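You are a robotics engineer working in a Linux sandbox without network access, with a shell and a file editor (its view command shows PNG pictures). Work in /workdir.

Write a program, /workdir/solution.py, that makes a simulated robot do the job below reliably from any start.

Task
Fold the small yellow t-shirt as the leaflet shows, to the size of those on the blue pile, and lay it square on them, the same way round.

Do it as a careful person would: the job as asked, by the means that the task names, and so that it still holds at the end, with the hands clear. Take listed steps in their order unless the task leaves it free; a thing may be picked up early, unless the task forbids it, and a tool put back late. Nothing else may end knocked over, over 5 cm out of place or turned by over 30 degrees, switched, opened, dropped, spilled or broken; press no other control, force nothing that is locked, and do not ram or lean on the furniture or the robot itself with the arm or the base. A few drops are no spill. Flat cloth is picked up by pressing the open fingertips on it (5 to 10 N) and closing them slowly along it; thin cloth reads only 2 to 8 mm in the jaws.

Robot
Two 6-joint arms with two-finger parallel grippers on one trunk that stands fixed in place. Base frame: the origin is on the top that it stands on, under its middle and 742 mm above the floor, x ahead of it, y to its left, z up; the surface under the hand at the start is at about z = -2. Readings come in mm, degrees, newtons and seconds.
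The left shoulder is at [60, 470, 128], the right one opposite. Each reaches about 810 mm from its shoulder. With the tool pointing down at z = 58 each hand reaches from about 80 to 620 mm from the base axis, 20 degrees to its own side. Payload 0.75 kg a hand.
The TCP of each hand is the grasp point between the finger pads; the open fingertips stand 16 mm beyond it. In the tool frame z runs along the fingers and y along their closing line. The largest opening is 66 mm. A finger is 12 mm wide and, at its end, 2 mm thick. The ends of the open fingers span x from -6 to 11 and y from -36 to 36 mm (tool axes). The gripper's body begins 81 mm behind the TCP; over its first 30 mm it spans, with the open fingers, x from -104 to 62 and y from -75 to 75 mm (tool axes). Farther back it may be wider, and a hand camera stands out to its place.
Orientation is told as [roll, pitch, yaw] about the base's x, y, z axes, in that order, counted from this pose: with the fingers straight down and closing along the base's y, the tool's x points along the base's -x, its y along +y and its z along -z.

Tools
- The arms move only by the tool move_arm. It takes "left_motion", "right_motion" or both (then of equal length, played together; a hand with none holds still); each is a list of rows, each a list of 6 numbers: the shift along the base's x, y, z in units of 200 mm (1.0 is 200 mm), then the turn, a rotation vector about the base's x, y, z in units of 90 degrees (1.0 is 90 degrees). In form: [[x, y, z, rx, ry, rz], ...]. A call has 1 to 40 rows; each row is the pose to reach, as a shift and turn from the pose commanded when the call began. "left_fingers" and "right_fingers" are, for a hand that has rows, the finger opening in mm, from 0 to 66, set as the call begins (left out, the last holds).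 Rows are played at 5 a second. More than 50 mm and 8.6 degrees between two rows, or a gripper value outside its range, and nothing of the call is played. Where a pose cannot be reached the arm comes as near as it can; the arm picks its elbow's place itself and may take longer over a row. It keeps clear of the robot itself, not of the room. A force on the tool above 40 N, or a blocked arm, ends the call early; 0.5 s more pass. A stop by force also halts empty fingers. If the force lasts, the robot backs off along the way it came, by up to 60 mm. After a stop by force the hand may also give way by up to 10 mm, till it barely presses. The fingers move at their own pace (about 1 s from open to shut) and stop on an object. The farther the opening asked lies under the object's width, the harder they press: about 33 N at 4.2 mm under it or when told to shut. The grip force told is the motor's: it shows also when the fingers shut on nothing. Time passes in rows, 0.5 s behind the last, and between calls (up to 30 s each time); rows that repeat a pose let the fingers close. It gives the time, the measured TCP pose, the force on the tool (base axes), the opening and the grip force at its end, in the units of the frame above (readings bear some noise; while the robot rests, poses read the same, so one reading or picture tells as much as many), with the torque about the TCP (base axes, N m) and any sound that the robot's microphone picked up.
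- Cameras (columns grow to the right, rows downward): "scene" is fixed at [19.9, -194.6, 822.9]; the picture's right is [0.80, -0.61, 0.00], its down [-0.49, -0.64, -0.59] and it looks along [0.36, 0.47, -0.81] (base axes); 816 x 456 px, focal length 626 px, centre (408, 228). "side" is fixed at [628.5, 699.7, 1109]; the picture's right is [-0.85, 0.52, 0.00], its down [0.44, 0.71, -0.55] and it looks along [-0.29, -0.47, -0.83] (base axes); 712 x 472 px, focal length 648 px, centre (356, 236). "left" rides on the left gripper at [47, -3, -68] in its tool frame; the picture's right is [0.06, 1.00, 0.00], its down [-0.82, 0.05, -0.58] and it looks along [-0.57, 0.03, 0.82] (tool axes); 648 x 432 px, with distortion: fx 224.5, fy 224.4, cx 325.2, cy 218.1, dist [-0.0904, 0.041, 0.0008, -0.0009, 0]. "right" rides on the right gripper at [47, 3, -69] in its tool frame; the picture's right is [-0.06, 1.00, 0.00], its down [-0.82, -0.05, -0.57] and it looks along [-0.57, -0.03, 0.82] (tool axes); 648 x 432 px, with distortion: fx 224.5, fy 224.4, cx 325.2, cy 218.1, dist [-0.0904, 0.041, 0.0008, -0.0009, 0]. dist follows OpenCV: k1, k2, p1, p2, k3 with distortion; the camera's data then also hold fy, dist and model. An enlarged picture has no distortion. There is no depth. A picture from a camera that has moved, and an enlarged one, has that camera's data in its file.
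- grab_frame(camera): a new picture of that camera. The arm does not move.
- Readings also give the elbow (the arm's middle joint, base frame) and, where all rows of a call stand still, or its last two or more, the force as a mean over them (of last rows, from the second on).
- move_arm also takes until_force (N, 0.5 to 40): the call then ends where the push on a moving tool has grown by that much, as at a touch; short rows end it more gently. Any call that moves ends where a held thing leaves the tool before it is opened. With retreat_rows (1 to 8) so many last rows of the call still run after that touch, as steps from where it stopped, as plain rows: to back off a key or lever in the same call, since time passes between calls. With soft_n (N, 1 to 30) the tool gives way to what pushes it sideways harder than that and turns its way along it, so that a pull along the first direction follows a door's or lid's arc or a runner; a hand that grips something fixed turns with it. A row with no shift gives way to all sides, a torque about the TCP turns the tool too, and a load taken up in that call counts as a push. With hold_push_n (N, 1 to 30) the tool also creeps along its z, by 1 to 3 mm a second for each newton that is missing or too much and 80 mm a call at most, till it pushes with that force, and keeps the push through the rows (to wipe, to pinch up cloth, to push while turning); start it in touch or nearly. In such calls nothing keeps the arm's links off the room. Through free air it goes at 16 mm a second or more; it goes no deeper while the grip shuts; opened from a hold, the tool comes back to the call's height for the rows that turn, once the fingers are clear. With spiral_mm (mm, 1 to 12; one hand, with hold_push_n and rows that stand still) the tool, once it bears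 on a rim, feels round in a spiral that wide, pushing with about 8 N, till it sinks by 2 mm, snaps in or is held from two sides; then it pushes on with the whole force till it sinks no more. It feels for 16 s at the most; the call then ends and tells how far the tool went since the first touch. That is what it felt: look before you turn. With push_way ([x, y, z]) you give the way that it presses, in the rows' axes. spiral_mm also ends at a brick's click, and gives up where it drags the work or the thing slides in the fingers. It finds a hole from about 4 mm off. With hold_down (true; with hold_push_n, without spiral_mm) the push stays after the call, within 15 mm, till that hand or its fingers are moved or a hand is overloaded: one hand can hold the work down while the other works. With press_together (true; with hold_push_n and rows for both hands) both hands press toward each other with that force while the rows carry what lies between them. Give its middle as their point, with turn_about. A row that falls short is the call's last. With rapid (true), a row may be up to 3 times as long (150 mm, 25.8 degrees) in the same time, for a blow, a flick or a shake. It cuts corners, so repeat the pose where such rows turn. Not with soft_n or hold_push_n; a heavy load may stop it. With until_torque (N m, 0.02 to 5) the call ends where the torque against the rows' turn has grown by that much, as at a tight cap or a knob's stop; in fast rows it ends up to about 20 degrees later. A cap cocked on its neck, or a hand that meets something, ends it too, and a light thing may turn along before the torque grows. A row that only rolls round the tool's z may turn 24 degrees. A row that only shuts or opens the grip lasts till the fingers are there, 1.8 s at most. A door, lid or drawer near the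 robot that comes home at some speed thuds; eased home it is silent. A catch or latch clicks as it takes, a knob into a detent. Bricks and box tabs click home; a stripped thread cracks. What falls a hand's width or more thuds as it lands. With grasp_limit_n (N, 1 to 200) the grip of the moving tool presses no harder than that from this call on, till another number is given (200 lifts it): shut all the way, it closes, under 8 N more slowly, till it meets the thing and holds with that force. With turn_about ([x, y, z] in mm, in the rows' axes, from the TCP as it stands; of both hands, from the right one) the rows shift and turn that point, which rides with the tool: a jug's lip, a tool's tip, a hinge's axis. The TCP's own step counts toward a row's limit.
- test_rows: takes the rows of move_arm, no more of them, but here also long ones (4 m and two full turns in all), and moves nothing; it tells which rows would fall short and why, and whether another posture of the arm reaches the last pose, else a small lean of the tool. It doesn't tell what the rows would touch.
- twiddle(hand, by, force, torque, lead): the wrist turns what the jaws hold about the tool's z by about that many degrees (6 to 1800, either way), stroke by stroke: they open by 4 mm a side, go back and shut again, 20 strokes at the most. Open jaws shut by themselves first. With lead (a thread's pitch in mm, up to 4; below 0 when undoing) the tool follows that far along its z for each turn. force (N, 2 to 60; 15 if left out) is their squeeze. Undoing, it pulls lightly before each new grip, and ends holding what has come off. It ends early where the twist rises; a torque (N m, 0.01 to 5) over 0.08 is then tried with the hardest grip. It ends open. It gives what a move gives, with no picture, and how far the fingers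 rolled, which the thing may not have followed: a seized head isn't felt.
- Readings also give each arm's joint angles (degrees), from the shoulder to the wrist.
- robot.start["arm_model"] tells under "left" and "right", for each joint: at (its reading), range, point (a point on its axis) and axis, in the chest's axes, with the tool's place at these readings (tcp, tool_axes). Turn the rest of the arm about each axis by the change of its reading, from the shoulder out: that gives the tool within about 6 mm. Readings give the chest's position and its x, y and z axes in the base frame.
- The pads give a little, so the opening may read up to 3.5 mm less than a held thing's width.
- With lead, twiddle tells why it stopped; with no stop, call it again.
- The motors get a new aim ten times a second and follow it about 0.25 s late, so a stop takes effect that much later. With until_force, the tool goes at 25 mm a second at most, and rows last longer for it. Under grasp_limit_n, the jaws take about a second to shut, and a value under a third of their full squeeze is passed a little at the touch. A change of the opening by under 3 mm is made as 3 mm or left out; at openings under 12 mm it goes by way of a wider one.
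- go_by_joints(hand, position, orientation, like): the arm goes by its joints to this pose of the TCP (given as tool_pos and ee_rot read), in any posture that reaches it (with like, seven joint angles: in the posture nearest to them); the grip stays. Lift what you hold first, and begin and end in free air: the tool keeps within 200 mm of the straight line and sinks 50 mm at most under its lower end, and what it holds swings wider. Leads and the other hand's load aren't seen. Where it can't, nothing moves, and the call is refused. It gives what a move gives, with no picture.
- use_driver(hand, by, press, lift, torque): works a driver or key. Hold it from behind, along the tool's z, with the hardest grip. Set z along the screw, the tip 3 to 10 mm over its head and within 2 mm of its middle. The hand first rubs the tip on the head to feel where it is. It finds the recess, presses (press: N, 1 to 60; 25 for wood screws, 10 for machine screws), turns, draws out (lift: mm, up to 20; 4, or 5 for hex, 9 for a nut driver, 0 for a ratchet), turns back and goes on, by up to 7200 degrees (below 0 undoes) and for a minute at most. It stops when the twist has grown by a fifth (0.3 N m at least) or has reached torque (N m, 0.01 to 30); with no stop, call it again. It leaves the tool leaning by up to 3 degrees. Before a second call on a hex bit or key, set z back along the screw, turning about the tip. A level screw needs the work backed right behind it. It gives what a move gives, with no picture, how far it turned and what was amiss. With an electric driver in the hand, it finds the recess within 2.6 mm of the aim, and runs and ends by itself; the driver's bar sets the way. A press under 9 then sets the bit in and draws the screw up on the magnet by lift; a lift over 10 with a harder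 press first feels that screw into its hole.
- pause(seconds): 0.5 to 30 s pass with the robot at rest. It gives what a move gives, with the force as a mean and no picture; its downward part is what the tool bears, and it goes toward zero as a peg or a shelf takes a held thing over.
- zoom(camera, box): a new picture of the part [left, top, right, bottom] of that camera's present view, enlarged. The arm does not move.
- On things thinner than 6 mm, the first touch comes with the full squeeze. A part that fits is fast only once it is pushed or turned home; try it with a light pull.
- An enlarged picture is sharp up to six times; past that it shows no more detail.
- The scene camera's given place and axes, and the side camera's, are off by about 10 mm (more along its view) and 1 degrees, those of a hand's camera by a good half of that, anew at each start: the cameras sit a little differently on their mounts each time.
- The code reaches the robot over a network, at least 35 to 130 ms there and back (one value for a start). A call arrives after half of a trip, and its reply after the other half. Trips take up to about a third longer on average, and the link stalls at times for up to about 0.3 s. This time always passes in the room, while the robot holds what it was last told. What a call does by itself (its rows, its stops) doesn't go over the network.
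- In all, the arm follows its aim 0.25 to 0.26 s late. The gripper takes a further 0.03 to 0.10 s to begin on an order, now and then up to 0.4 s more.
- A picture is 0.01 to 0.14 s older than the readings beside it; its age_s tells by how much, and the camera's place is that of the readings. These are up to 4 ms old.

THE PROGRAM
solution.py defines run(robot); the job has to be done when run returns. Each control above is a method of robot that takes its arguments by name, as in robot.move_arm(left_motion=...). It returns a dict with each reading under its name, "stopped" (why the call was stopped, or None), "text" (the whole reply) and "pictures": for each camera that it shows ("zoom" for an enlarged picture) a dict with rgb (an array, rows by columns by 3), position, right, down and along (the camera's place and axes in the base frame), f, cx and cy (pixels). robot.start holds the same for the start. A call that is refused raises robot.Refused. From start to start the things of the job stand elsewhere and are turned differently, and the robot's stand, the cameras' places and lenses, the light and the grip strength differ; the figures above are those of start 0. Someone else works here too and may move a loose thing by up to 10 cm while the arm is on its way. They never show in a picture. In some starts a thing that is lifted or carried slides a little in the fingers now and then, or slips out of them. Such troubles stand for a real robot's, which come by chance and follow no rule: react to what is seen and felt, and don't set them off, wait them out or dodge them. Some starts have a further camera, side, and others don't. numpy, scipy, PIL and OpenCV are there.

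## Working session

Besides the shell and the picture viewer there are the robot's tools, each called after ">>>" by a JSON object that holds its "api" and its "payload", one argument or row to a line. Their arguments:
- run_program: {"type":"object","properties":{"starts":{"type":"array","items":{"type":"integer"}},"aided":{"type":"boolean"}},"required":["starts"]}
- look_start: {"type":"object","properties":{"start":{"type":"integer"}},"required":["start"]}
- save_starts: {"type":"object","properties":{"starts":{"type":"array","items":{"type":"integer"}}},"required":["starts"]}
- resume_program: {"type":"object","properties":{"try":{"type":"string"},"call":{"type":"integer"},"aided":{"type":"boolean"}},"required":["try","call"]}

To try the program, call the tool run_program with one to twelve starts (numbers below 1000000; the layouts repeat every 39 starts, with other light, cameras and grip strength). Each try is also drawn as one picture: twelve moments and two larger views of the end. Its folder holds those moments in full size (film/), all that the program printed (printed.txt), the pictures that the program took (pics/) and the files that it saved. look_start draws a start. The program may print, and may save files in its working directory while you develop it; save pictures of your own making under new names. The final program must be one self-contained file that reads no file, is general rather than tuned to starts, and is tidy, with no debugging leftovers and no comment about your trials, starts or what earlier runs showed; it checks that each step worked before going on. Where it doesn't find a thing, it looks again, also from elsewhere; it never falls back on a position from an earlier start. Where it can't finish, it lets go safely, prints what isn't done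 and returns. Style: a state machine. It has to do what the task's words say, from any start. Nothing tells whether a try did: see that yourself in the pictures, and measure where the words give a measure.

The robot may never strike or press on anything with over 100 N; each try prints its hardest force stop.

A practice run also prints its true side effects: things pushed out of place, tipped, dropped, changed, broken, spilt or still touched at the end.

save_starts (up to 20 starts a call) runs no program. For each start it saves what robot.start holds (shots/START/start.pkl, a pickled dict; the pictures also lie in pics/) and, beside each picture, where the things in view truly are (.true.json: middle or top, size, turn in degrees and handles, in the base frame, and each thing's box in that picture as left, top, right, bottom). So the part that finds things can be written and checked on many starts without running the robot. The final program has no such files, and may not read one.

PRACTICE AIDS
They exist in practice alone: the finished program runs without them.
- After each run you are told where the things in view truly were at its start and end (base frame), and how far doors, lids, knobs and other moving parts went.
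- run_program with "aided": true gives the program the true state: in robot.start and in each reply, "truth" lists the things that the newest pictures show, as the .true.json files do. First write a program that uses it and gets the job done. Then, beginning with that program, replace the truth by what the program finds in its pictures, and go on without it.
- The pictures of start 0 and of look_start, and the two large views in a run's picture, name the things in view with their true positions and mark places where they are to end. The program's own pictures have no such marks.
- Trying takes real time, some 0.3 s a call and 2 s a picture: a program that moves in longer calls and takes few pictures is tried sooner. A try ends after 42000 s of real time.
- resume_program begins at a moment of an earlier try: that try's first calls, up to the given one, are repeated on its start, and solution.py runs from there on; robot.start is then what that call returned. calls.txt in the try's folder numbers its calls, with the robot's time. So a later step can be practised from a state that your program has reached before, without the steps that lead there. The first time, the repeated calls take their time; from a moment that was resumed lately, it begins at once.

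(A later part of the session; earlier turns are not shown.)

```bash
cd /workdir && wc -l src/*.py && cat src/80_job.py
```

```text
    62 src/10_head.py
   103 src/20_kin.py
   126 src/30_view.py
   136 src/40_calib.py
   195 src/45_plan.py
   100 src/50_arms.py
   148 src/60_cloth.py
   142 src/65_room.py
   187 src/70_hands.py
   133 src/75_places.py
   857 src/80_job.py
  2189 total

# ---------------------------------------------------------------- the job

# The left hand's poses for the first look (the right's are mirrored): place, yaw, lean and its bearing.
FIRST_LOOKS = [((230, 250, 380), 0, 0, 0), ((290, 230, 330), 70, 10, 0), ((185, 235, 330), -60, 3, 0),
               ((220, 170, 280), -110, 10, 0), ((200, 200, 300), 0, 18, 90), ((170, 190, 280), 110, 10, 0),
               ((200, 190, 200), 30, 20, 0), ((230, 190, 300), 0, -12, 0)]
MOST_ROUNDS, MOST_FAILURES, MOST_LAYINGS = 55, 7, 6

Sight = namedtuple("Sight", "cloth image views")
Grasp = namedtuple("Grasp", "point ridge")

# Laying the shirt down with two hands: the fingers' opening for the pinch, the widest gap between the
# hands, how far the shirt hangs down, how much of it is trailed out flat, and the fingers' lean at the end.
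Lay = namedtuple("Lay", "opening gap hang trail lean")
SPREAD, FLAT = Lay(36, 470, 310, 310, 0.0), Lay(32, 298, 410, 415, 0.4)

# A fold: the fingers' opening, the arc's rise as a share of its radius, and the height and the opening
# at which the fingers let go.
Fold = namedtuple("Fold", "opening rise height release")
SIDE_FOLD, HEM_FOLD = Fold(32, 0.5, 18, 50), Fold(32, 0.6, 30, 50)

# One hand's part in a fold: from where to where, how much it matters that the jaws close along the
# fold's way, and whether it takes a sleeve.
Move = namedtuple("Move", "start end strict sleeve", defaults=(3.0, False))


def first_possible(attempt, options):
    """What the attempt gives for the first of the options that the arms can do."""
    for option in options:
        try:
            return attempt(option)
        except NoWay:
            continue
    raise NoWay("the arms can do it in none of the ways")


def abreast(middle, across, gap, z, ridges, strict, lean=(0.0, 0.0)):
    """Stops for two hands that hold an edge between them; across is the bearing from right to left."""
    return {hand: Stop(at_height(middle + SIDE[hand] * gap / 2 * heading(across), z), ridges[hand] + across, strict,
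                       False, lean) for hand in HANDS}


def by_hand(stops):
    return {hand: [pair[hand] for pair in stops] for hand in stops[0]}


def leftward(v):
    """The bearing of the line from the right hand to the left, counted so that it passes through +y."""
    return np.pi / 2 + wrap(bearing(v) - np.pi / 2)


class Job:
    """The state machine. Each state is a method that does one step, checks it and names the next state."""

    def __init__(self, robot):
        self.robot, self.hands = robot, Hands(robot)
        self.planner, self.arms = self.hands.planner, self.hands.arms
        self.leaflet = self.leaflet_home = self.pile = self.sight = self.hem = self.packet = None
        self.pile_top, self.far_edge, self.rounds = 0.0, Frame((600, 0), 0.0), 0
        self.room, self.places, self.steps, self.failures = None, {}, [], 0
        self.last_held, self.least_span, self.tail, self.folded = [], 410, None, []
        self.hung_square, self.undone = False, "the shirt is not spread out"

    def run(self):
        state = self.look_around
        while state:
            if state != self.assess:
                self.steps.append(state)
            try:
                following = state()
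                state, self.failures = following, self.failures * (state == self.assess)
            except (Trouble, self.robot.Refused) as trouble:
                self.failures += 1
                state = self.recover(state, trouble)
        print("Not done: " + self.undone if self.undone else "The shirt lies folded on the pile.")
        if self.leaflet_home:
            print("Not done: the leaflet is not back in its place")

    def steps_since(self, *states):
        return list(itertools.takewhile(lambda step: step not in states, reversed(self.steps)))

    # ------------------------------------------------------------ getting to know the table

    def look_from(self, looks, take):
        views = []
        for point, yaw, lean, toward in looks:
            ways = {}
            for hand in HANDS:
                place = np.multiply(point, [1, SIDE[hand], 1])
                outward = azimuth(hand, place)
                axes = tool_axes(outward + SIDE[hand] * yaw * DEG, lean * DEG, outward + SIDE[hand] * toward * DEG)
                ways[hand] = [inverse(hand, place, axes)]
            self.hands.go(ways, OPEN, step=80)
            views += [take(hand) for hand in HANDS]
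        return views

    def look_around(self):
        """Calibrates the hands' cameras, and finds the leaflet, the pile and the table."""
        hands = self.hands
        views = self.look_from(FIRST_LOOKS, self.arms.view)
        for hand in HANDS:
            own = [view for view in views if view.hand == hand]
            hands.fingers[hand], hands.white[hand] = finger_mask(own), table_white(own)
            for view in own:
                view.clear, view.white = ~grown(hands.fingers[hand], 3), hands.white[hand]
        errors, points = calibrate(views, hands.fingers)
        if len(points) < 50 or max(abs(errors[hand] / ERROR_SPREAD).max() for hand in HANDS) > 8:
            raise Trouble("the pictures do not agree")
        self.arms.errors, self.planner.swivel_offset = errors, {hand: errors[hand][0] for hand in HANDS}
        for view in views:
            view.correct(errors[view.hand])
        self.pile = find_pile(views, 30.0)
        self.pile_top = self.pile and height_of(self.pile, points)
        if self.pile_top is None:
            raise Trouble("the pile is not found")
        self.set_leaflet(find_leaflet(views, points, 0.0))
        self.look_at_pile()
        self.feel_table(is_yellow(mosaic(views, ROOM, 10.0)))
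        self.set_leaflet(find_leaflet(views, points, self.planner.table))
        if self.leaflet is None:
            self.far_edge = find_far_edge(views, self.planner.table)
        return self.make_room

    def set_leaflet(self, frame):
        """Without a leaflet ahead, the hands keep out of the unseen room behind the robot."""
        self.leaflet = frame
        self.planner.things["leaflet"] = (leaflet_box(frame, self.planner.table) if frame else
                                          Box(np.array([-300, 0, 120]), np.eye(3), (200, 400, 150)))

    def set_pile(self, pile):
        self.pile, self.planner.things["pile"] = pile, pile_box(pile, self.pile_top + 5)

    def look_at_pile(self):
        for most_dent in (15, 15, 40):
            known = self.places and self.pile
            pile = (find_pile([self.view_of_pile()], self.pile_top, known)
                    or find_pile(self.look_from(FIRST_LOOKS[:4], self.hands.view), self.pile_top, known))
            if pile:
                moved = norm(middle_of(pile) - middle_of(self.pile))
                self.set_pile(pile)
                if moved < 25 and pile.dent < most_dent:
                    return
        raise Trouble("the pile is not found")

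    def watch_pile(self, views):
        """Chooses the places anew if these views show all of the pile, and somewhere else."""
        with contextlib.suppress(Trouble):
            pile = find_pile(views, self.pile_top, self.pile)
            whole = pile and max(abs(pile.length - self.pile.length), abs(pile.width - self.pile.width), pile.dent) < 18
            if whole and norm(middle_of(pile) - middle_of(self.pile)) > 20:
                self.set_pile(self.pile._replace(frame=pile.frame))
                self.choose_places()

    def view_of_pile(self):
        middle = at_height(middle_of(self.pile), self.pile_top)
        nearer = "left" if middle[1] > 0 else "right"

        def view(option):
            hand, distance, quarters = option
            posture = looking(hand, middle, distance, self.pile.frame.angle + quarters * np.pi / 2)
            if self.planner.clearance(hand, body(hand, posture, OPEN)) < 15:
                raise NoWay("no room for the camera")
            self.hands.travel({hand: [posture], OTHER[hand]: [parked(OTHER[hand])]}, OPEN)
            return self.hands.view(hand)

        return first_possible(view, itertools.product((nearer, OTHER[nearer]), (400, 360, 320), (1, -1, 0, 2)))

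    def feel_table(self, shirt):
        """Each hand touches the bare table at a free spot."""
        room = Places(self.planner, Frame((370, 0), 0.0))
        free = np.minimum.reduce([room.tall, room.low + 30, ROOM.cell * ndimage.distance_transform_edt(~shirt) + 30])
        ways = {}
        for hand in HANDS:
            score = np.minimum(free, 90) - 0.1 * norm(ROOM.xy - [260, SIDE[hand] * 190])
            spot = ROOM.xy.reshape(-1, 2)[np.argmax(score - 100 * (SIDE[hand] * ROOM.xy[..., 1] < 110))]
            ways[hand] = [Stop(at_height(spot, self.pile_top - 30), azimuth(hand, spot), 1.0, True)]
        self.hands.press({hand: path[0] for hand, path in self.hands.plan_anew(ways, 30)[0].items()}, 30)
        self.hands.level = {hand: self.hands.tips(hand)[2] for hand in HANDS}
        self.planner.table = np.mean(list(self.hands.level.values()))
        self.hands.nudge(dict.fromkeys(HANDS, 80 * UP))

    def choose_places(self):
        self.room = Places(self.planner, self.far_edge)
        collar_far = self.pile.frame.along[0] < 0
        self.places = {"rope": self.room.for_rope(), "spread": self.room.for_spread(collar_far),
                       "flat": self.room.for_flat(collar_far, self.pile.frame.origin[1] > 0)}

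    def make_room(self):
        """Sets the leaflet back for the time being if the shirt could not lie flat before it."""
        if self.leaflet_home:
            self.look_at_leaflet()
        self.choose_places()
        if self.leaflet:
            now, back, cost = self.leaflet, Frame((515, self.leaflet.origin[1]), 0.0), self.places["flat"][0].cost
            self.set_leaflet(back)
            self.choose_places()
            self.set_leaflet(now)
            if cost - self.places["flat"][0].cost > 0.8:
                self.leaflet_home = self.leaflet_home or now
                self.slide_leaflet(back)
            self.choose_places()
        return self.assess

    def look_at_leaflet(self):
        views = []
        for looks in ([FIRST_LOOKS[4], FIRST_LOOKS[6], FIRST_LOOKS[7]], FIRST_LOOKS[:3]):
            views += self.look_from(looks, self.hands.view)
            points = points_in_space(views)
            off_pile = box_distance(self.planner.things["pile"], at_height(points, self.pile_top)) > 20
            frame = find_leaflet(views, points[off_pile], self.planner.table)
            if frame:
                return self.set_leaflet(frame)
        raise Trouble("the leaflet is not found")

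    def slide_leaflet(self, goal):
        """Takes the leaflet by its two side edges and slides it there, or as far as it goes lightly."""
        frames = [Frame(x[:2], x[2]) for x in np.linspace([*self.leaflet.origin, self.leaflet.angle],
                                                          [*goal.origin, goal.angle], 5)]

        def way(hand, dip, skew, roll):
            finger = turn([0, 0, SIDE[hand] * skew]) @ [0, -SIDE[hand] * np.cos(dip), -np.sin(dip)]
            side = roll * unit(np.cross([1, 0, 0], finger))
            tool = np.column_stack([side, np.cross(finger, side), finger])
            path = []
            for frame, back in [(frames[0], 95), *((frame, 0) for frame in frames), (frames[-1], 70)]:
                card = spin(2, frame.angle) @ spin(1, CARD_LEAN)
                point = card @ ([0, SIDE[hand] * (CARD_HALF_WIDTH - 32), 105] - back * finger)
                path.append(inverse(hand, at_height(frame.origin, self.planner.table) + point, card @ tool))
            path = np.array(path)
            gap = self.planner.clearance(hand, body(hand, path[:1], 50)).min()
            return (min(joint_room(path).min(), 0.2) - 0.3 * skew - 0.02 * max(0, 10 - gap)
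                    - 0.1 * abs(np.diff(path, axis=0)).max()), path

        paths = {hand: max((way(hand, dip * DEG, skew * DEG, roll) for dip in (22, 32) for skew in (0, 8, 16, 24)
                            for roll in (1, -1)), key=lambda found: found[0])[1] for hand in HANDS}
        paths = {hand: np.clip(path, JOINT_LOW, JOINT_HIGH) for hand, path in paths.items()}
        self.hands.travel({hand: [shifted(hand, path[0], [-90, 0, 70]), path[0]] for hand, path in paths.items()}, 56)
        try:
            self.hands.go({hand: path[1:2] for hand, path in paths.items()}, step=20)
            self.hands.nudge(dict.fromkeys(HANDS, 0), 0, grasp_limit_n=14)
            held = self.leaflet.local(self.hands.middle())
            self.hands.go({hand: path[2:-1] for hand, path in paths.items()}, step=20, until_force=13)
            angle = bearing(self.hands.tips("left") - self.hands.tips("right")) - np.pi / 2
            self.set_leaflet(Frame(Frame(self.hands.middle(), angle).place(-held), angle))
        finally:
            self.hands.nudge(dict.fromkeys(HANDS, 0), 50, grasp_limit_n=200)
            self.hands.go({hand: [shifted(hand, self.arms.joints(hand), extra - 75 * self.arms.aim(hand)[1][:, 2])
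                                  for extra in ([0, 0, 0], [-100, 0, 80])] for hand in HANDS})
        self.hands.travel({hand: [parked(hand)] for hand in HANDS}, OPEN)
        self.look_at_leaflet()

    # ------------------------------------------------------------ spreading the shirt out

    def look(self, height=4.0):
        """The shirt from above, looked for farther afield if it is not in the middle."""
        views, aside = [], -40 * np.sign(self.pile.frame.origin[1])
        for x, y in ((245, 155), (330, 400), (180, 170)):
            self.hands.travel({hand: [looking(hand, np.array([x, aside + SIDE[hand] * y, 0]), 450,
                                              -SIDE[hand] * np.pi / 2)] for hand in HANDS}, OPEN)
            views += [self.hands.view(hand) for hand in HANDS]
            mask, seen = self.shirt_in(views, self.planner.table + height)
            if mask.sum() > 4000 and ((grown(mask, 3) & ~seen).sum() < 50 or len(views) == 6):
                self.sight = Sight(Outline(MAP, mask), mosaic(views, MAP, self.planner.table + height), views)
                self.watch_pile(views)
                return self.sight.cloth
        raise Trouble("the shirt is not found")

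    def shirt_in(self, views, z):
        """The cells of the map that are yellow in all the views that show them well, and those shown."""
        mask, seen = True, False
        for view in views:
            image, clear = view.colours(MAP, z)
            clear &= unit(view.position - at_height(MAP.xy, z))[..., 2] > 0.62
            mask, seen = mask & (is_yellow(image) | ~clear), seen | clear
        if self.leaflet:
< truncated lines 290-606 >
... the hem's frame the strip is to have its middle, near the hem and at the sleeves."""
        if not self.folded:
            return 0.0, self.neck(self.hem) or 0.0
        side = self.folded[0]
        u, v = self.hem.local(self.sight.cloth.rim).T
        return [side * np.clip((side * v)[abs(u - at) < 15].max(initial=0) - self.pile.width / 2 + less, -25, 25)
                for at, less in ((50, 6), (335, 3))]

    def fold_side(self):
        """Folds one side in by the hem's corner and the cuff, beginning with the side next to the pile."""
        self.undone = "the sides are not folded in"
        cloth, hem = self.sight.cloth, self.hem
        side = -self.folded[0] if self.folded else self.pile_side()
        low, high = self.middle_line()

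        def over(point, middle, upward, share):
            u, v = hem.local(point)
            return point, hem.place((u + upward, middle + side * share * self.pile.width - (v - middle) / 2))

        corner = Move(*over(cloth.inside(hem.place((28, side * HALF_HEM)), 8), low, -4, 0.79), strict=20)
        cuffs = [Move(*over(point, high, 10, 0.63), sleeve=True)
                 for point in np.linspace(self.cuff(side), hem.place((335, side * 150)), 4)]
        self.fold_over([[cuff, corner] for cuff in cuffs], -side * hem.across, SIDE_FOLD)
        self.folded.append(side)
        return self.check_side

    def find_folded(self):
        """Finds the shirt's frame anew from its creases and its straight edges."""
        cloth = self.look(7)
        rim = [along_polyline([(0, -60), (0, 60)], 12)]
        for side in (1, -1):
            v, end = (self.pile.width / 2, 380) if side in self.folded else (HALF_HEM + 3, 220)
            rim.append(along_polyline([(20, side * v), (end, side * v)], 12))
        self.hem, depths = cloth.fit(self.hem, np.concatenate(rim), 1.0)
        if np.median(abs(depths)) > 8:
            raise Trouble("the side did not fold straight")
        return cloth

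    def check_side(self):
        cloth = self.find_folded()
        u, v = self.hem.local(cloth.rim).T
        if (self.folded[-1] * v).max() > self.pile.width / 2 + 22 and self.steps[-4:].count(self.tuck_in) < 2:
            return self.tuck_in
        if len(self.folded) == 2 and abs(self.neck(self.hem) or 0) > 17:
            return self.assess
        for worth in (0.7, 5.0, 30.0):
            if not self.make_way(NEED_OF_HEM if len(self.folded) == 2 else need_of_side(-self.folded[0], True), worth):
                break
            self.find_folded()
        return self.fold_hem if len(self.folded) == 2 else self.fold_side

    def tuck_in(self):
        """Lays in what still sticks out on the side just folded."""
        cloth, side = self.sight.cloth, self.folded[-1]
        point = cloth.inside(cloth.rim[np.argmax(side * self.hem.local(cloth.rim)[:, 1])], 8)
        u, v = self.hem.local(point)
        end = self.hem.place((325, side * np.clip(3 * (118 - side * v), -35, 35)) if u > 270 else (u, 35 * side))
        self.fold_over([[Move(point, end)]], -side * self.hem.across, SIDE_FOLD)
        return self.check_side

    def fold_hem(self):
        """Takes the hem up to the collar, so far that the packet gets the pile's length.

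        The shirt slips toward the lifted hem, unless its collar hangs over the table's edge.
        """
        self.undone = "the hem is not folded up"
        cloth, hem = self.sight.cloth, self.hem
        u, v = hem.local(cloth.rim).T
        at_hem, at_collar = np.r_[v[u < 25], 0], np.r_[v[abs(u - 360) < 10], 0]
        half, slip = np.clip(np.ptp(at_hem) / 2 - 16, 58, 68), 16 * (self.overhang() < 0)
        far = np.clip(u.max(), 424, 436) + 374 - slip - 2 * self.pile.length

        def move(side, aside):
            start = cloth.inside(hem.place((0, (at_hem.min() + at_hem.max()) / 2 + side * aside)), 9)
            end = far - hem.local(start)[0], (at_collar.min() + at_collar.max()) / 2 + side * (aside + 4)
            return Move(start, hem.place(end))

        self.fold_over([[move(side, half + wider) for side in (1, -1)] for wider in (0, 5, -5, 10)], hem.along, HEM_FOLD)
        self.make_way(NEED_OF_PACKET)
        return self.check_packet

    def check_packet(self):
        """On the table the packet is a little longer and narrower than it will be on the pile."""
        self.undone = "the shirt is not folded to the pile's size"
        self.look_at_pile()
        self.packet = fit_block(self.look(10), self.hem.angle)
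        return self.carry_to_pile if self.off_size(12, -4, 1.15) < 14 + self.rounds / 6 else self.assess

    def off_size(self, longer=4, wider=5, bulging=1.6):
        """How far the packet is from being square and this much larger than the pile's top."""
        packet, pile = self.packet, self.pile
        return max(abs(packet.length - longer - pile.length), abs(packet.width - wider - pile.width),
                   bulging * packet.bulge)

    # ------------------------------------------------------------ laying it on the pile

    def carry_stops(self, packet, held):
        """Stops that hang the packet up by these two places of its frame and lay it on the pile the other side up."""
        pile, top, frame = self.pile.frame, self.pile_top, packet.frame
        left = np.sign(frame.across[1])
        first, last = leftward(left * frame.across), leftward(-left * pile.across)
        (hang, off), (uneven, gap) = np.mean(held, 0), held[0] - held[1]
        gap, ridges, high, stops = max(122, abs(gap) - 3), dict.fromkeys(HANDS, 0.0), top + hang + 35, []
        for share in (0.15, 0.45, 0.75, 1):
            stops.append(abreast(frame.place((hang - 0.7 * hang * share ** 1.5, off)), first, gap, high * share,
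                                 ridges, 2.0, (0.8 * share - 0.6) * frame.along))
        touch, lie = np.array([-21, 7 * np.sign(pile.local((0, 0))[1]) - off]), np.array([hang, -off])
        begin, end = frame.place((0.3 * hang, off)), pile.place(touch)
        for x in between([*begin, first], [*end, last], 5):
            clear_of_mast = np.sqrt(max(0, 1 - (x[1] / 210) ** 2)) * 150
            stops.append(abreast(np.array([max(x[0], clear_of_mast or x[0]), x[1]]), x[2], gap, high, ridges, 2.0,
                                 -0.5 * pile.along))
        for share in np.linspace(0, 1, 8):
            z = top + hang - 5 - (hang - 43) * share ** 1.25
            stops.append(abreast(pile.place(touch + share * (lie - touch)), last, gap, z, ridges, 3.0, -0.6 * pile.along))
        for pair, lying in zip(stops, np.r_[np.zeros(9), np.linspace(0, 1, 8)]):
            for hand, stop in pair.items():
                sag = self.hands.level[hand] - self.planner.table + give(hand, stop.point) / 2 - 4
                stop.point[:] += SIDE[hand] * uneven / 2 * at_height(lying * pile.along, 1 - lying) + sag * UP
        return by_hand(stops)

    def carry_to_pile(self):
        """Hangs the packet from all layers of its collar end, which keeps its folds shut, and lays it on the pile."""
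        self.undone = "the shirt is not on the pile"
        hands, packet, frame = self.hands, self.packet, self.packet.frame
        past_hem = max(55, 2 * packet.length - 395)
        opening = min(past_hem, OPEN)
        u, v = frame.local(self.sight.cloth.rim).T

        def plan(across):
            held = np.array([(u[abs(v - place) < 8].max(initial=packet.length - 35) + 6 - past_hem, place)
                             for place in np.sign(frame.across[1]) * np.array(across)])
            grips = {hand: Stop(at_height(frame.place(place + (opening / 2, 0)), hands.level[hand] + 4),
                                frame.angle + np.pi / 2, 3.0, True, slope=-0.15 * frame.along)
                     for hand, place in zip(HANDS, held)}
            ways = self.carry_stops(packet, held)
            return hands.plan_anew({hand: [grips[hand]._replace(yaw=way[0].yaw), *way] for hand, way in ways.items()},
                                   opening)[0]

        paths = first_possible(plan, [(64, -64), (69, -69), (40, -70), (70, -40)])
        paths = hands.pinch(paths, opening, dict.fromkeys(HANDS, -frame.along))
        ways = self.carry_stops(packet, frame.local([
            hands.tips(hand) + opening / 2 * hands.jaws_toward(hand, -frame.along) for hand in HANDS]))
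        for begin, end, step in ((0, 10, 45), (10, 17, 30)):
            hands.go({hand: [shifted(hand, q, stop.point - forward(hand, q)[0])
                             for q, stop in zip(path[begin:end], ways[hand][begin:])]
                      for hand, path in paths.items()}, step=step)
            hands.settle({hand: way[end - 1].point for hand, way in ways.items()}, 3)
        hands.let_uncurl(HANDS, OPEN, self.pile.frame.along)
        return self.check_pile

    def check_pile(self):
        """Measures the shirt on the pile and chooses what is still to be put right."""
        view, z = self.view_of_pile(), self.pile_top + 20
        self.sight = Sight(Outline(MAP, convex(self.shirt_in([view], z)[0])), mosaic([view], MAP, z), [view])
        self.set_pile(pile_under(view, self.pile, self.pile_top))
        self.undone = "the shirt is not folded neatly"
        pile, packet = with_rim(self.pile), fit_block(self.sight.cloth, self.pile.frame.angle)
        self.packet, since = packet, self.steps_since(self.carry_to_pile)
        if not self.print_shows() or self.off_size() > 35:
            return self.take_off
        if self.uncurl not in since:
            return self.uncurl
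        if self.off_size() > 15 or abs(find_collar(self.sight.image, packet)) > 18:
            return self.take_off
        self.undone = "the shirt does not lie square on the pile"
        off = pile.frame.local(corners_of(packet)) - pile.frame.local(corners_of(pile))
        short, aside = off[:2].mean(0)
        tolerance, tries = (14, 1) if short < -3 else (10, 2)
        if abs(off).max() > tolerance and max(short, abs(aside)) > 4 and since.count(self.square_up) < tries:
            return self.square_up
        if abs(off).max() > 16:
            return self.take_off
        self.undone = None
        return self.finish

    def on_packet(self, local, slope):
        """A stop for pressing on the shirt on the pile with the jaws lengthwise."""
        frame = self.packet.frame
        return Stop(at_height(frame.place(local), self.pile_top + 12), frame.angle + np.pi / 2, 3.0, True,
                    slope=slope * frame.along)

    def uncurl(self):
        """Holds the chest down with one finger of each hand and strokes the collar end flat with the other."""
        hands, along = self.hands, self.packet.frame.along
        paths = first_possible(
            lambda across: self.share_out(across, lambda hand, v: [self.on_packet((self.packet.length - 58, v), 0.17)], 40),
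            [(60, -60), (0,), (45,), (-45,)])
        hands.press({hand: path[0] for hand, path in paths.items()}, 12)
        hands.keep_one_finger(paths, OPEN, along)
        self.arms.play({hand: [shifted(hand, self.arms.joints(hand), at_height(on * along, rise))
                               for on, rise in ((0, 15), (10, 35), (15, 70))] for hand in paths})
        return self.check_pile

    def square_up(self):
        """Takes the shirt by its folded end, or over the pile if that end hangs down, and draws it to the pile's end."""
        hands, frame, pile = self.hands, self.packet.frame, with_rim(self.pile)
        short = pile.frame.local(frame.origin)[0]
        inset = 24 - short if short < -3 else 12
        paths = first_possible(
            lambda across: self.share_out([across], lambda hand, v: [self.on_packet((inset, v), 0.0)], 36),
            (0, 30, -30, 55, -55))
        hands.press({hand: path[0] for hand, path in paths.items()}, 36)
        hands.keep_one_finger(paths, 0, frame.along)
        shift = pile.frame.place((min((pile.length - self.packet.length) / 2, short), 0)) - frame.origin
        goals = {hand: hands.tips(hand) + at_height(shift, 14.0) for hand in paths}
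        hands.nudge({hand: (give(hand, goal) + 16) * UP for hand, goal in goals.items()})
        hands.settle(goals, 4)
        hands.let_uncurl(paths, 40, -frame.along)
        return self.check_pile

    def take_off(self):
        """Lifts the shirt straight up off the pile by a corner of its collar end, to fold it anew."""
        if self.steps.count(self.carry_to_pile) >= MOST_LAYINGS or self.rounds > MOST_ROUNDS - 14:
            return self.finish
        tips = sorted(corners_of(self.packet)[2:], key=lambda tip: abs(tip[1]))
        return self.hang_from([Grasp(self.sight.cloth.inside(tip, 30), self.packet.frame.angle) for tip in tips], 330)

    # ------------------------------------------------------------ ending

    def put_down(self):
        """Lets the shirt hang from one hand, lays it on the free part of the table and gets the hands clear."""
        hands = self.hands
        holders = sorted((hand for hand in hands.holding if self.arms.opening(hand) >= 0.5),
                         key=lambda hand: SIDE[hand] * self.pile.frame.origin[1])[:1]
        hands.holding = set(holders)
        hands.let_go([hand for hand in HANDS if hand not in holders])
        for hand in holders:
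            hands.travel({OTHER[hand]: [parked(OTHER[hand])]})
            hands.go(first_possible(lambda place: hands.plan_on(
                {hand: self.rope_stops(hand, hands.tips(hand) + 30 * UP, 0.0, place)}), self.places["rope"][:4]), step=70)
            hands.let_go([hand])

    def recover(self, state, trouble):
        """Lets go safely after a step has failed, and names the state that takes a new look."""
        print("%s: %s" % (state.__name__, str(trouble)[:80]))
        try:
            self.put_down()
        except (Trouble, self.robot.Refused):
            self.hands.holding = set()
            with contextlib.suppress(self.robot.Refused):
                self.arms.play({hand: [shifted(hand, self.arms.joints(hand), 40 * UP)] for hand in HANDS}, 30)
        if state == self.finish:
            return self.finish if self.steps.count(state) < 3 else None
        if not self.places:
            return self.look_around if self.failures < 3 else None
        if self.failures > MOST_FAILURES:
            return self.finish
        if state in (self.make_room, self.check_packet, self.check_pile) and self.failures < 2:
            return state
        return self.check_pile if state in (self.uncurl, self.square_up) else self.assess

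    def finish(self):
        """Puts the leaflet back where it stood and takes the hands clear."""
        if self.leaflet_home:
            self.look_at_leaflet()
            self.slide_leaflet(self.leaflet_home)
            if norm(self.leaflet.origin - self.leaflet_home.origin) > 25:
                raise Trouble("the leaflet is not back in its place")
            self.leaflet_home = None
        self.hands.travel({hand: [parked(hand)] for hand in HANDS}, OPEN)


def run(robot):
    Job(robot).run()
```

```bash
cd /workdir && cat src/75_places.py src/45_plan.py
```

```text
# ---------------------------------------------------------------- where there is room for the shirt

# A place for the shirt: the frame at the middle of the edge that the hands hold, pointing into the
# cloth, the sign of v on the left hand's side, and how awkward the place is.
Place = namedtuple("Place", "frame left cost")

# What a step needs of the table, in the shirt's frame: points that have to lie free, points that had
# better lie free, pairs of points that the two hands pinch at once, how far from a shoulder the two may
# be, the hands' room around them, how far ahead of the robot's mast they have to be, and pairs of
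# points where the hands let go.
Need = namedtuple("Need", "body loose pairs far room ahead ends", defaults=((610, 610), 36, 20, ()))
ROOM = Grid((-200, -700), (700, 700), 4.0)


def covering(half, side=None):
    """Points on and within this half of a rim, on one side or on both."""
    rim = along_polyline([(half[0][0], 0), *half, (half[-1][0], 0)], 25)
    points = np.concatenate([rim, *(rim[::2] * [1, share] for share in (0.15, 0.45, 0.72))])
    return points * [1, side] if side else both_sides(points)


def need_of_side(side, other_folded):
    body = np.r_[covering(HALF_BODY, side), covering(HALF_STRIP if other_folded else HALF_BODY, -side)]
    sleeve = along_polyline(SLEEVE, 25) * [1, side]
    if other_folded:
        return Need(body, sleeve, [np.array([(28, 147), (335, 225)]) * [1, side]], (580, 665))
    return Need(body, both_sides(sleeve), [np.array([(28, 147), (335, 200)]) * [1, side]])


NEED_OF_HEM = Need(covering(HALF_STRIP), HALF_STRIP, [both_sides((9, 64))],
                   room=42, ahead=30, ends=[both_sides((380, 68))])
NEED_OF_PACKET = Need(covering(np.maximum(HALF_STRIP, [205, 0])), HALF_STRIP[1:], [both_sides((400, 64))],
                      room=70, ahead=105)


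def free_room(boxes, table):
    """For each cell of the room's map, how far it is from where the boxes stand on the table."""
    points = at_height(ROOM.xy, table + 6)
    distance = np.minimum.reduce([box_distance(box, points) for box in boxes])
    return np.maximum(distance, 0) - ROOM.cell * ndimage.distance_transform_edt(distance <= 0)


def short_of(margin, field, points):
    """By how much the room falls short of the margin at the worst point of each set."""
    cells = np.clip((points - ROOM.low) / ROOM.cell + 0.5, 0, np.subtract(ROOM.shape, 1)).astype(int)
    return np.maximum(0, margin - field[cells[..., 0], cells[..., 1]].min(-1))


def stretch(pairs, near, far):
    """How far pairs of points, for the left and the right hand, lie outside this range from the shoulders."""
    reach = norm(pairs - [SHOULDER[hand][:2] for hand in HANDS])
    return np.maximum.reduce([0 * reach, near - reach, (reach - far) / 2, 3 * (reach - far) - 225]).sum(-1)


class Places:
    """Weighs the ways in which the shirt could lie on the table."""

    def __init__(self, planner, far_edge):
        plates = [box for box in ROBOT_PARTS if box.half[2] < 20]
        self.robot = np.minimum(free_room([box for box in ROBOT_PARTS if box.half[2] >= 20], planner.table),
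                                ROOM.xy[..., 0] + 80)
        self.leaflet, self.pile = (free_room([planner.things[name]], planner.table) for name in ("leaflet", "pile"))
        self.hard = np.minimum(self.robot, self.leaflet)
        self.tall = np.minimum(self.hard, self.pile)
        self.low = np.minimum(free_room(plates, planner.table), -far_edge.local(ROOM.xy)[..., 0])

    def awkward(self, need, origins, angle):
        """How badly the need is met with the shirt's frame at each of these origins."""
        body, loose, *pairs = (origins[:, None] + Frame((0, 0), angle).place(points)
                               for points in (need.body, need.loose, *need.pairs))
        cost = ((short_of(15, self.robot, body) / 14) ** 2 + (short_of(18, self.leaflet, body) / 14) ** 2
                + (short_of(20, self.pile, body) / 11) ** 2 + (short_of(10, self.tall, loose) / 25) ** 2
                + (short_of(0, self.low, body) / 50) ** 2)
        for pair in pairs:
            cost += ((short_of(30, self.tall, pair) / 12) ** 2 + (short_of(need.room, self.hard, pair) / 12) ** 2
                     + (short_of(35, self.low, pair) / 20) ** 2 + (short_of(need.ahead, ROOM.xy[..., 0], pair) / 20) ** 2
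                     + (np.minimum(*(stretch(pair[:, ::k], 240, need.far[::k]) for k in (1, -1))) / 28) ** 2)
        for pair in (origins[:, None] + Frame((0, 0), angle).place(points) for points in need.ends):
            cost += ((np.minimum(stretch(pair, 230, 620), stretch(pair[:, ::-1], 230, 620)) / 28) ** 2
                     + (short_of(need.ahead, ROOM.xy[..., 0], pair) / 30) ** 2)
        return cost

    def best(self, need, held, track, track_room, angles):
        """Places from good to bad to lay the shirt at, holding it high at one point and low along a track."""
        places, origins = [], Grid((0, -280), (530, 290), 12.0).xy.reshape(-1, 2)
        for angle in angles * DEG:
            turned, cost = Frame((0, 0), angle), self.awkward(need, origins, angle)
            for left in [left for left in (1, -1) if left * turned.across[1] > -0.01]:
                high, *lows = (origins[:, None] + turned.place(both_sides(point)[::left]) for point in (held, *track))
                total = (cost + 0.5 * turned.across[0] ** 2 + (origins[:, 1] / 700) ** 2
                         + (stretch(high, 220, 620) / 35) ** 2 + np.max([
                             (stretch(low, 185, 680) / 12) ** 2 + (short_of(35, self.low, low) / 20) ** 2
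                             + (short_of(30, self.tall, low) / 14) ** 2 + (short_of(track_room, self.hard, low) / 8) ** 2
                             for low in lows], 0))
                places.append(Place(Frame(origins[total.argmin()], angle), left, total.min()))
        return sorted(places, key=lambda place: place.cost)

    def for_rope(self):
        body = covering([(-100, 235), (0, 270), (100, 235)])
        return self.best(Need(body, body[:1], [both_sides((u, 235)) for u in (-40, 40)]),
                         (0, 0), [(0, 235)], 36, np.arange(0, 360, 7.5))

    def for_spread(self, collar_far):
        """The free edge comes to lie on the side where the hem is wanted, with some room for the yoke."""
        loose = both_sides([(0, 255), (65, 210), (-45, 150), (-65, 100), (-85, 50), (-85, 0)])
        return self.best(Need(covering([(-15, 180), (310, 165)]), loose, [both_sides((265, 148))]),
                         (300, 235), [(5, 235), (45, 235), (85, 235)], 70, np.arange(-45, 46, 5) + 180 * collar_far)

    def for_flat(self, collar_far, pile_left):
        need = need_of_side(1 if collar_far == pile_left else -1, False)
        return self.best(need._replace(pairs=[*need.pairs, both_sides((8, 145))]), (SHIRT_LENGTH, 145), [(8, 145)], 0,
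                         np.arange(-30, 31, 5) + 180 * (not collar_far))

    def better(self, frame, need, worth):
        """Frames from good to bad to draw the shirt to for the next step, as far as that gains what it is worth."""
        shifts = Grid((-160, -240), (161, 241), 8.0).xy.reshape(-1, 2)
        middle, cloth = need.body.mean(0), np.r_[need.body, need.loose]
        rubbing = short_of(8, self.tall, frame.place(cloth))
        goals, limit = [], self.awkward(need, frame.origin[None], frame.angle)[0] - worth
        for twist in np.arange(-30, 31, 5) * DEG:
            turned = Frame(frame.place(middle), frame.angle + twist)
            half_way = shifts[:, None] / 2 + Frame(turned.origin, frame.angle + twist / 2).place(cloth - middle)
            origins = turned.place(-middle) + shifts
            cost = (self.awkward(need, origins, turned.angle) + norm(shifts) / 200 + abs(twist)
                    + (np.maximum(0, abs(twist) - norm(shifts) / 300) / 0.08) ** 2
                    + (max(0, abs(turned.along[1]) - 0.45) / 0.15) ** 2
                    + (np.maximum(0, short_of(8, self.tall, half_way) - rubbing) / 8) ** 2)
            while cost.min() < min(limit, 60):
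                goals.append((cost.min(), Frame(origins[cost.argmin()], turned.angle)))
                cost[norm(shifts - shifts[cost.argmin()]) < 20] = np.inf
        return [goal for _, goal in sorted(goals, key=lambda found: found[0])]


# ---------------------------------------------------------------- planning the hands' ways

class Trouble(Exception):
    """A step did not go as planned."""


class NoWay(Trouble):
    """The arms cannot do this without leaving their reach or touching something."""


Box = namedtuple("Box", "middle axes half")
ROBOT_PARTS = [Box(np.array([0, 0, 40.0]), spin(2, angle), (57, 24, 50))
               for angle in np.arange(4) * np.pi / 4]
MAST = Box(np.array([-307, 0, 403.0]), spin(1, -0.29), (232, 36, 400))
ROBOT_PARTS += [MAST]
ROBOT_PARTS += [Box(np.array([0, 472 * side, 0]), np.eye(3), (160, 110, 18)) for side in (1, -1)]
ROBOT_PARTS += [Box(np.array([0, 472 * side, 0]), np.eye(3), (135, 88, 160)) for side in (1, -1)]
OFF_SHOULDER = np.array([147] * 2 + [122] * 4 + [109] * 8 + [0] * 5)

# A stop on a hand's way: the fingertips' place, the yaw wanted there (up to half turns), how much
# that yaw matters, whether both fingertips have to touch, the lean wanted (a level vector), and the
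# slope of what they touch (a level vector, uphill).
Stop = namedtuple("Stop", "point yaw strict level lean slope", defaults=(1.0, False, (0.0, 0.0), (0.0, 0.0)))

# The tool's attitudes to choose from: its turn from the yaw wanted, its cant about the jaws' closing
# line, and its pitch about the ridge of cloth between them.
TURNS, CANTS, PITCHES = DEG * np.array(list(itertools.product(
    range(0, 360, 15), (-95, -80, -66, -54, -44, -36, -28, -20, -10, 0, 10, 20, 28, 36, 44, 54, 66, 80, 95),
    (-75, -51, -34, -17, 0, 17, 34, 51, 75)))).T
ATTITUDES = spin(2, TURNS) @ spin(0, PITCHES) @ spin(1, -CANTS) @ FINGERS_DOWN


def box_distance(box, points):
    outside = abs((points - box.middle) @ box.axes) - box.half
    return norm(np.maximum(outside, 0)) + np.minimum(outside.max(-1), 0)


def elbow_in(q):
    """How far the elbow is from sticking out over the robot's side, where the room is not seen."""
    return 0.2 + np.sin(q[..., 1]) * abs(np.sin(q[..., 0]))


def joint_room(q):
    """How far the joints are from their limits, and the wrist from the swivel's axis, over which the arm flips."""
    off_axis = np.sin(q[..., 1]) + np.sin(q[..., 1] + q[..., 2]) - 0.2
    return np.minimum.reduce([np.minimum(q - JOINT_LOW, JOINT_HIGH - q).min(-1), elbow_in(q), off_axis])


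def tucked(q):
    """These joints with the upper arm leaning back no farther than keeps the elbow in."""
    less = max(0.0, -np.arcsin(0.19 / max(0.19, abs(np.sin(q[0])))) - q[1])
    return np.maximum(q + less * np.array([0, 1, -1, 0, 0, 0]), JOINT_LOW)


def crowding(gap):
    return np.maximum(0, 1 - gap / 22) ** 2 + 50 * (gap < 2)


def leaning_in(stop, other):
    """Hands that work close together point toward each other, to keep their bodies apart."""
    toward = (other.point - stop.point)[:2]
    return stop._replace(lean=stop.lean + 0.35 * unit(toward) * (norm(toward) < 190))


class Planner:
    """Chooses the tools' axes along the fingertips' ways, clear of the room and of each other."""

    def __init__(self):
        self.table, self.things, self.swivel_offset = 0.0, {}, dict.fromkeys(HANDS, 0.0)

    def mast_as_read(self, hand):
        """The robot keeps clear of its mast by the joints' readings, which may put the mast farther ahead."""
        return MAST._replace(middle=MAST.middle + [max(0.0, SHOULDER[hand][1] * self.swivel_offset[hand]), 0, 0])

    def clearance(self, hand, balls):
        balls, radii = balls[..., :-4, :], RADII[:-4]
        soft = balls[..., 2] - self.table + 8
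        hard = norm(balls - SHOULDER[hand]) - OFF_SHOULDER
        low, high = balls.reshape(-1, 3).min(0), balls.reshape(-1, 3).max(0)
        parts = [self.mast_as_read(hand) if box is MAST else box for box in ROBOT_PARTS]
        for name, box in [*enumerate(parts), *self.things.items()]:
            if box_distance(box, (low + high) / 2) > norm(high - low) / 2 + 70:
                continue
            if name == "pile":
                soft = np.minimum(soft, box_distance(box, balls))
            else:
                hard = np.minimum(hard, box_distance(box, balls))
        soft[..., :2] += 25
        return (np.minimum(soft, hard) - radii).min(-1)

    def choices(self, hand, stop, opening, most=220):
        """The joints, balls, costs and twists of the best postures at a stop."""
        axes = turn(at_height(-normal(stop.slope), 0.0)) @ spin(2, stop.yaw) @ ATTITUDES
        q = inverse(hand, stop.point, axes)
        room = joint_room(q)
        if stop.level:
            above = inverse(hand, stop.point + 50 * UP, axes)
            usable = (PITCHES == 0) & (abs(CANTS) < 45 * DEG) & (abs(above - q).max(-1) < 0.8)
            room = np.where(usable, np.minimum(room, joint_room(above)), -1)
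        ridge = heading(stop.yaw + TURNS)
        cost = (stop.strict * (wrap(2 * TURNS) / 2) ** 2 + 0.6 * (CANTS - stop.lean @ ridge) ** 2
                + 0.6 * np.clip(stop.strict, 1, 3) * (PITCHES - stop.lean @ normal(ridge)) ** 2
                + np.maximum(0, 1 - room / 0.12) ** 2 + 0.03 * q[:, 3] ** 2)
        best = np.flatnonzero(room > 0)
        best = best[np.argsort(cost[best])[:4 * most]]
        if len(best) == 0:
            raise NoWay("out of the %s hand's reach" % hand)
        balls = body(hand, q[best], opening)
        gap = self.clearance(hand, balls)
        cost = cost[best] + crowding(gap) + 100 * stop.level * (gap < -2)
        kept = np.argsort(cost)[:most]
        twist = 0.6 * min(stop.strict, 3) * CANTS + 12 * (np.cos(TURNS + 0.01) < 0)
        return q[best[kept]], balls[kept], cost[kept], twist[best[kept]]

    @staticmethod
    def cheapest(choices, others, start):
        """The cost, joints and balls of the smoothest cheap chain through the choices."""
        total, before, trail = np.zeros(1), None if start is None else start[None], []
        for k, (q, balls, cost, twist) in enumerate(choices):
            if others is not None:
                cost = cost + crowding(gap_between(balls, others[k]))
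            change = total[None] + (0 if before is None else ((q[:, None] - before) ** 2).sum(-1) ** 1.5)
            if k:
                change = change + abs(twist[:, None] - choices[k - 1][3])
            trail.append(np.broadcast_to(change.argmin(1), len(q)))
            total, before = cost + change.min(1), q
        picks = [total.argmin()]
        for back in trail[:0:-1]:
            picks.insert(0, back[picks[0]])
        return total.min(), *(np.array([c[part][k] for c, k in zip(choices, picks)]) for part in (0, 1))

    def plan(self, ways, starts, standing, opening=40.0):
        """Joint paths through the stops of one or both hands, and their cost for each stop.

        starts holds the joints of hands that go on from where they are; standing those of a hand at rest.
        """
        if len(ways) == 2:
            ways = {hand: [leaning_in(*pair) for pair in zip(way, ways[OTHER[hand]])] for hand, way in ways.items()}
        choices = {hand: [self.choices(hand, stop, opening) for stop in way] for hand, way in ways.items()}
        best = (np.inf, None)
        for first in ways:
            second, count = OTHER[first], len(ways[first])
            others = [body(second, standing[second], OPEN)] * count if second in standing else None
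            paths, costs = {}, {}
            for hand in [first, second, first] if second in ways else [first]:
                costs[hand], paths[hand], others = self.cheapest(choices[hand], others, starts.get(hand))
            best = min(best, (sum(costs.values()), paths), key=lambda found: found[0])
        if best[0] > 50 + count or count > 1 and self.gaps(
                {**{hand: np.array([q] * count) for hand, q in standing.items()}, **best[1]}, opening, 0).min() < -9:
            raise NoWay("no room for the hands")
        return best[1], best[0] / count

    def gaps(self, paths, opening, sag):
        """The least gaps along the paths: between the arms, and between each arm and the room."""
        balls = {hand: body(hand, np.linspace(path[:-1], path[1:], 10), opening) for hand, path in paths.items()}
        return np.array([gap_between(*balls.values()).min()]
                        + [self.clearance(hand, balls[hand] - sag * UP).min() for hand in HANDS])

    def free_way(self, start, end):
        """Joint paths for both hands from start to end on which they touch nothing."""
        def gaps(paths):
            elbows = [elbow_in(np.linspace(path[:-1], path[1:], 6)).min() for path in paths.values()]
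            return np.r_[self.gaps(paths, OPEN, 25), 35 + UPPER_ARM * np.array(elbows)]

        def raised(q):
            return tucked(np.r_[q[0], max(q[1] - 0.35, -1.0), q[2:]])

        def drawn_in(q):
            return tucked(np.r_[q[0], -0.6, 1.7, q[3:]])

        def swung_ahead(q):
            return raised(np.r_[0.6 * q[0], q[1:]])

        def detours(a, b):
            if a is b:
                return [[a] * 4]
            return [np.linspace(a, b, 4), [a, raised(a), raised(b), b], [a, a, a, b], [a, b, b, b],
                    [a, drawn_in(a), drawn_in(b), b], [a, swung_ahead(a), swung_ahead(b), b]]

        wanted = np.minimum(14, np.minimum(*(gaps({hand: np.array([q[hand]] * 2) for hand in HANDS})
                                             for q in (start, end))) - 3)
        options = sorted(itertools.product(*(enumerate(detours(start[hand], end[hand])) for hand in HANDS)),
                         key=lambda pair: pair[0][0] + pair[1][0])
        chance = np.random.default_rng(0)
        for scatter, pair in itertools.product(np.linspace(0, 0.4, 12), options):
            paths = {hand: np.array(path) for hand, (_, path) in zip(HANDS, pair)}
            for hand, path in paths.items():
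                if scatter and start[hand] is not end[hand]:
                    via = path[1:3] + chance.normal(0, scatter, (2, 6))
                    path[1:3] = np.where(joint_room(via)[:, None] > 0, via, path[1:3])
            if (gaps(paths) >= wanted).all():
                return paths
        raise NoWay("no free way")
```

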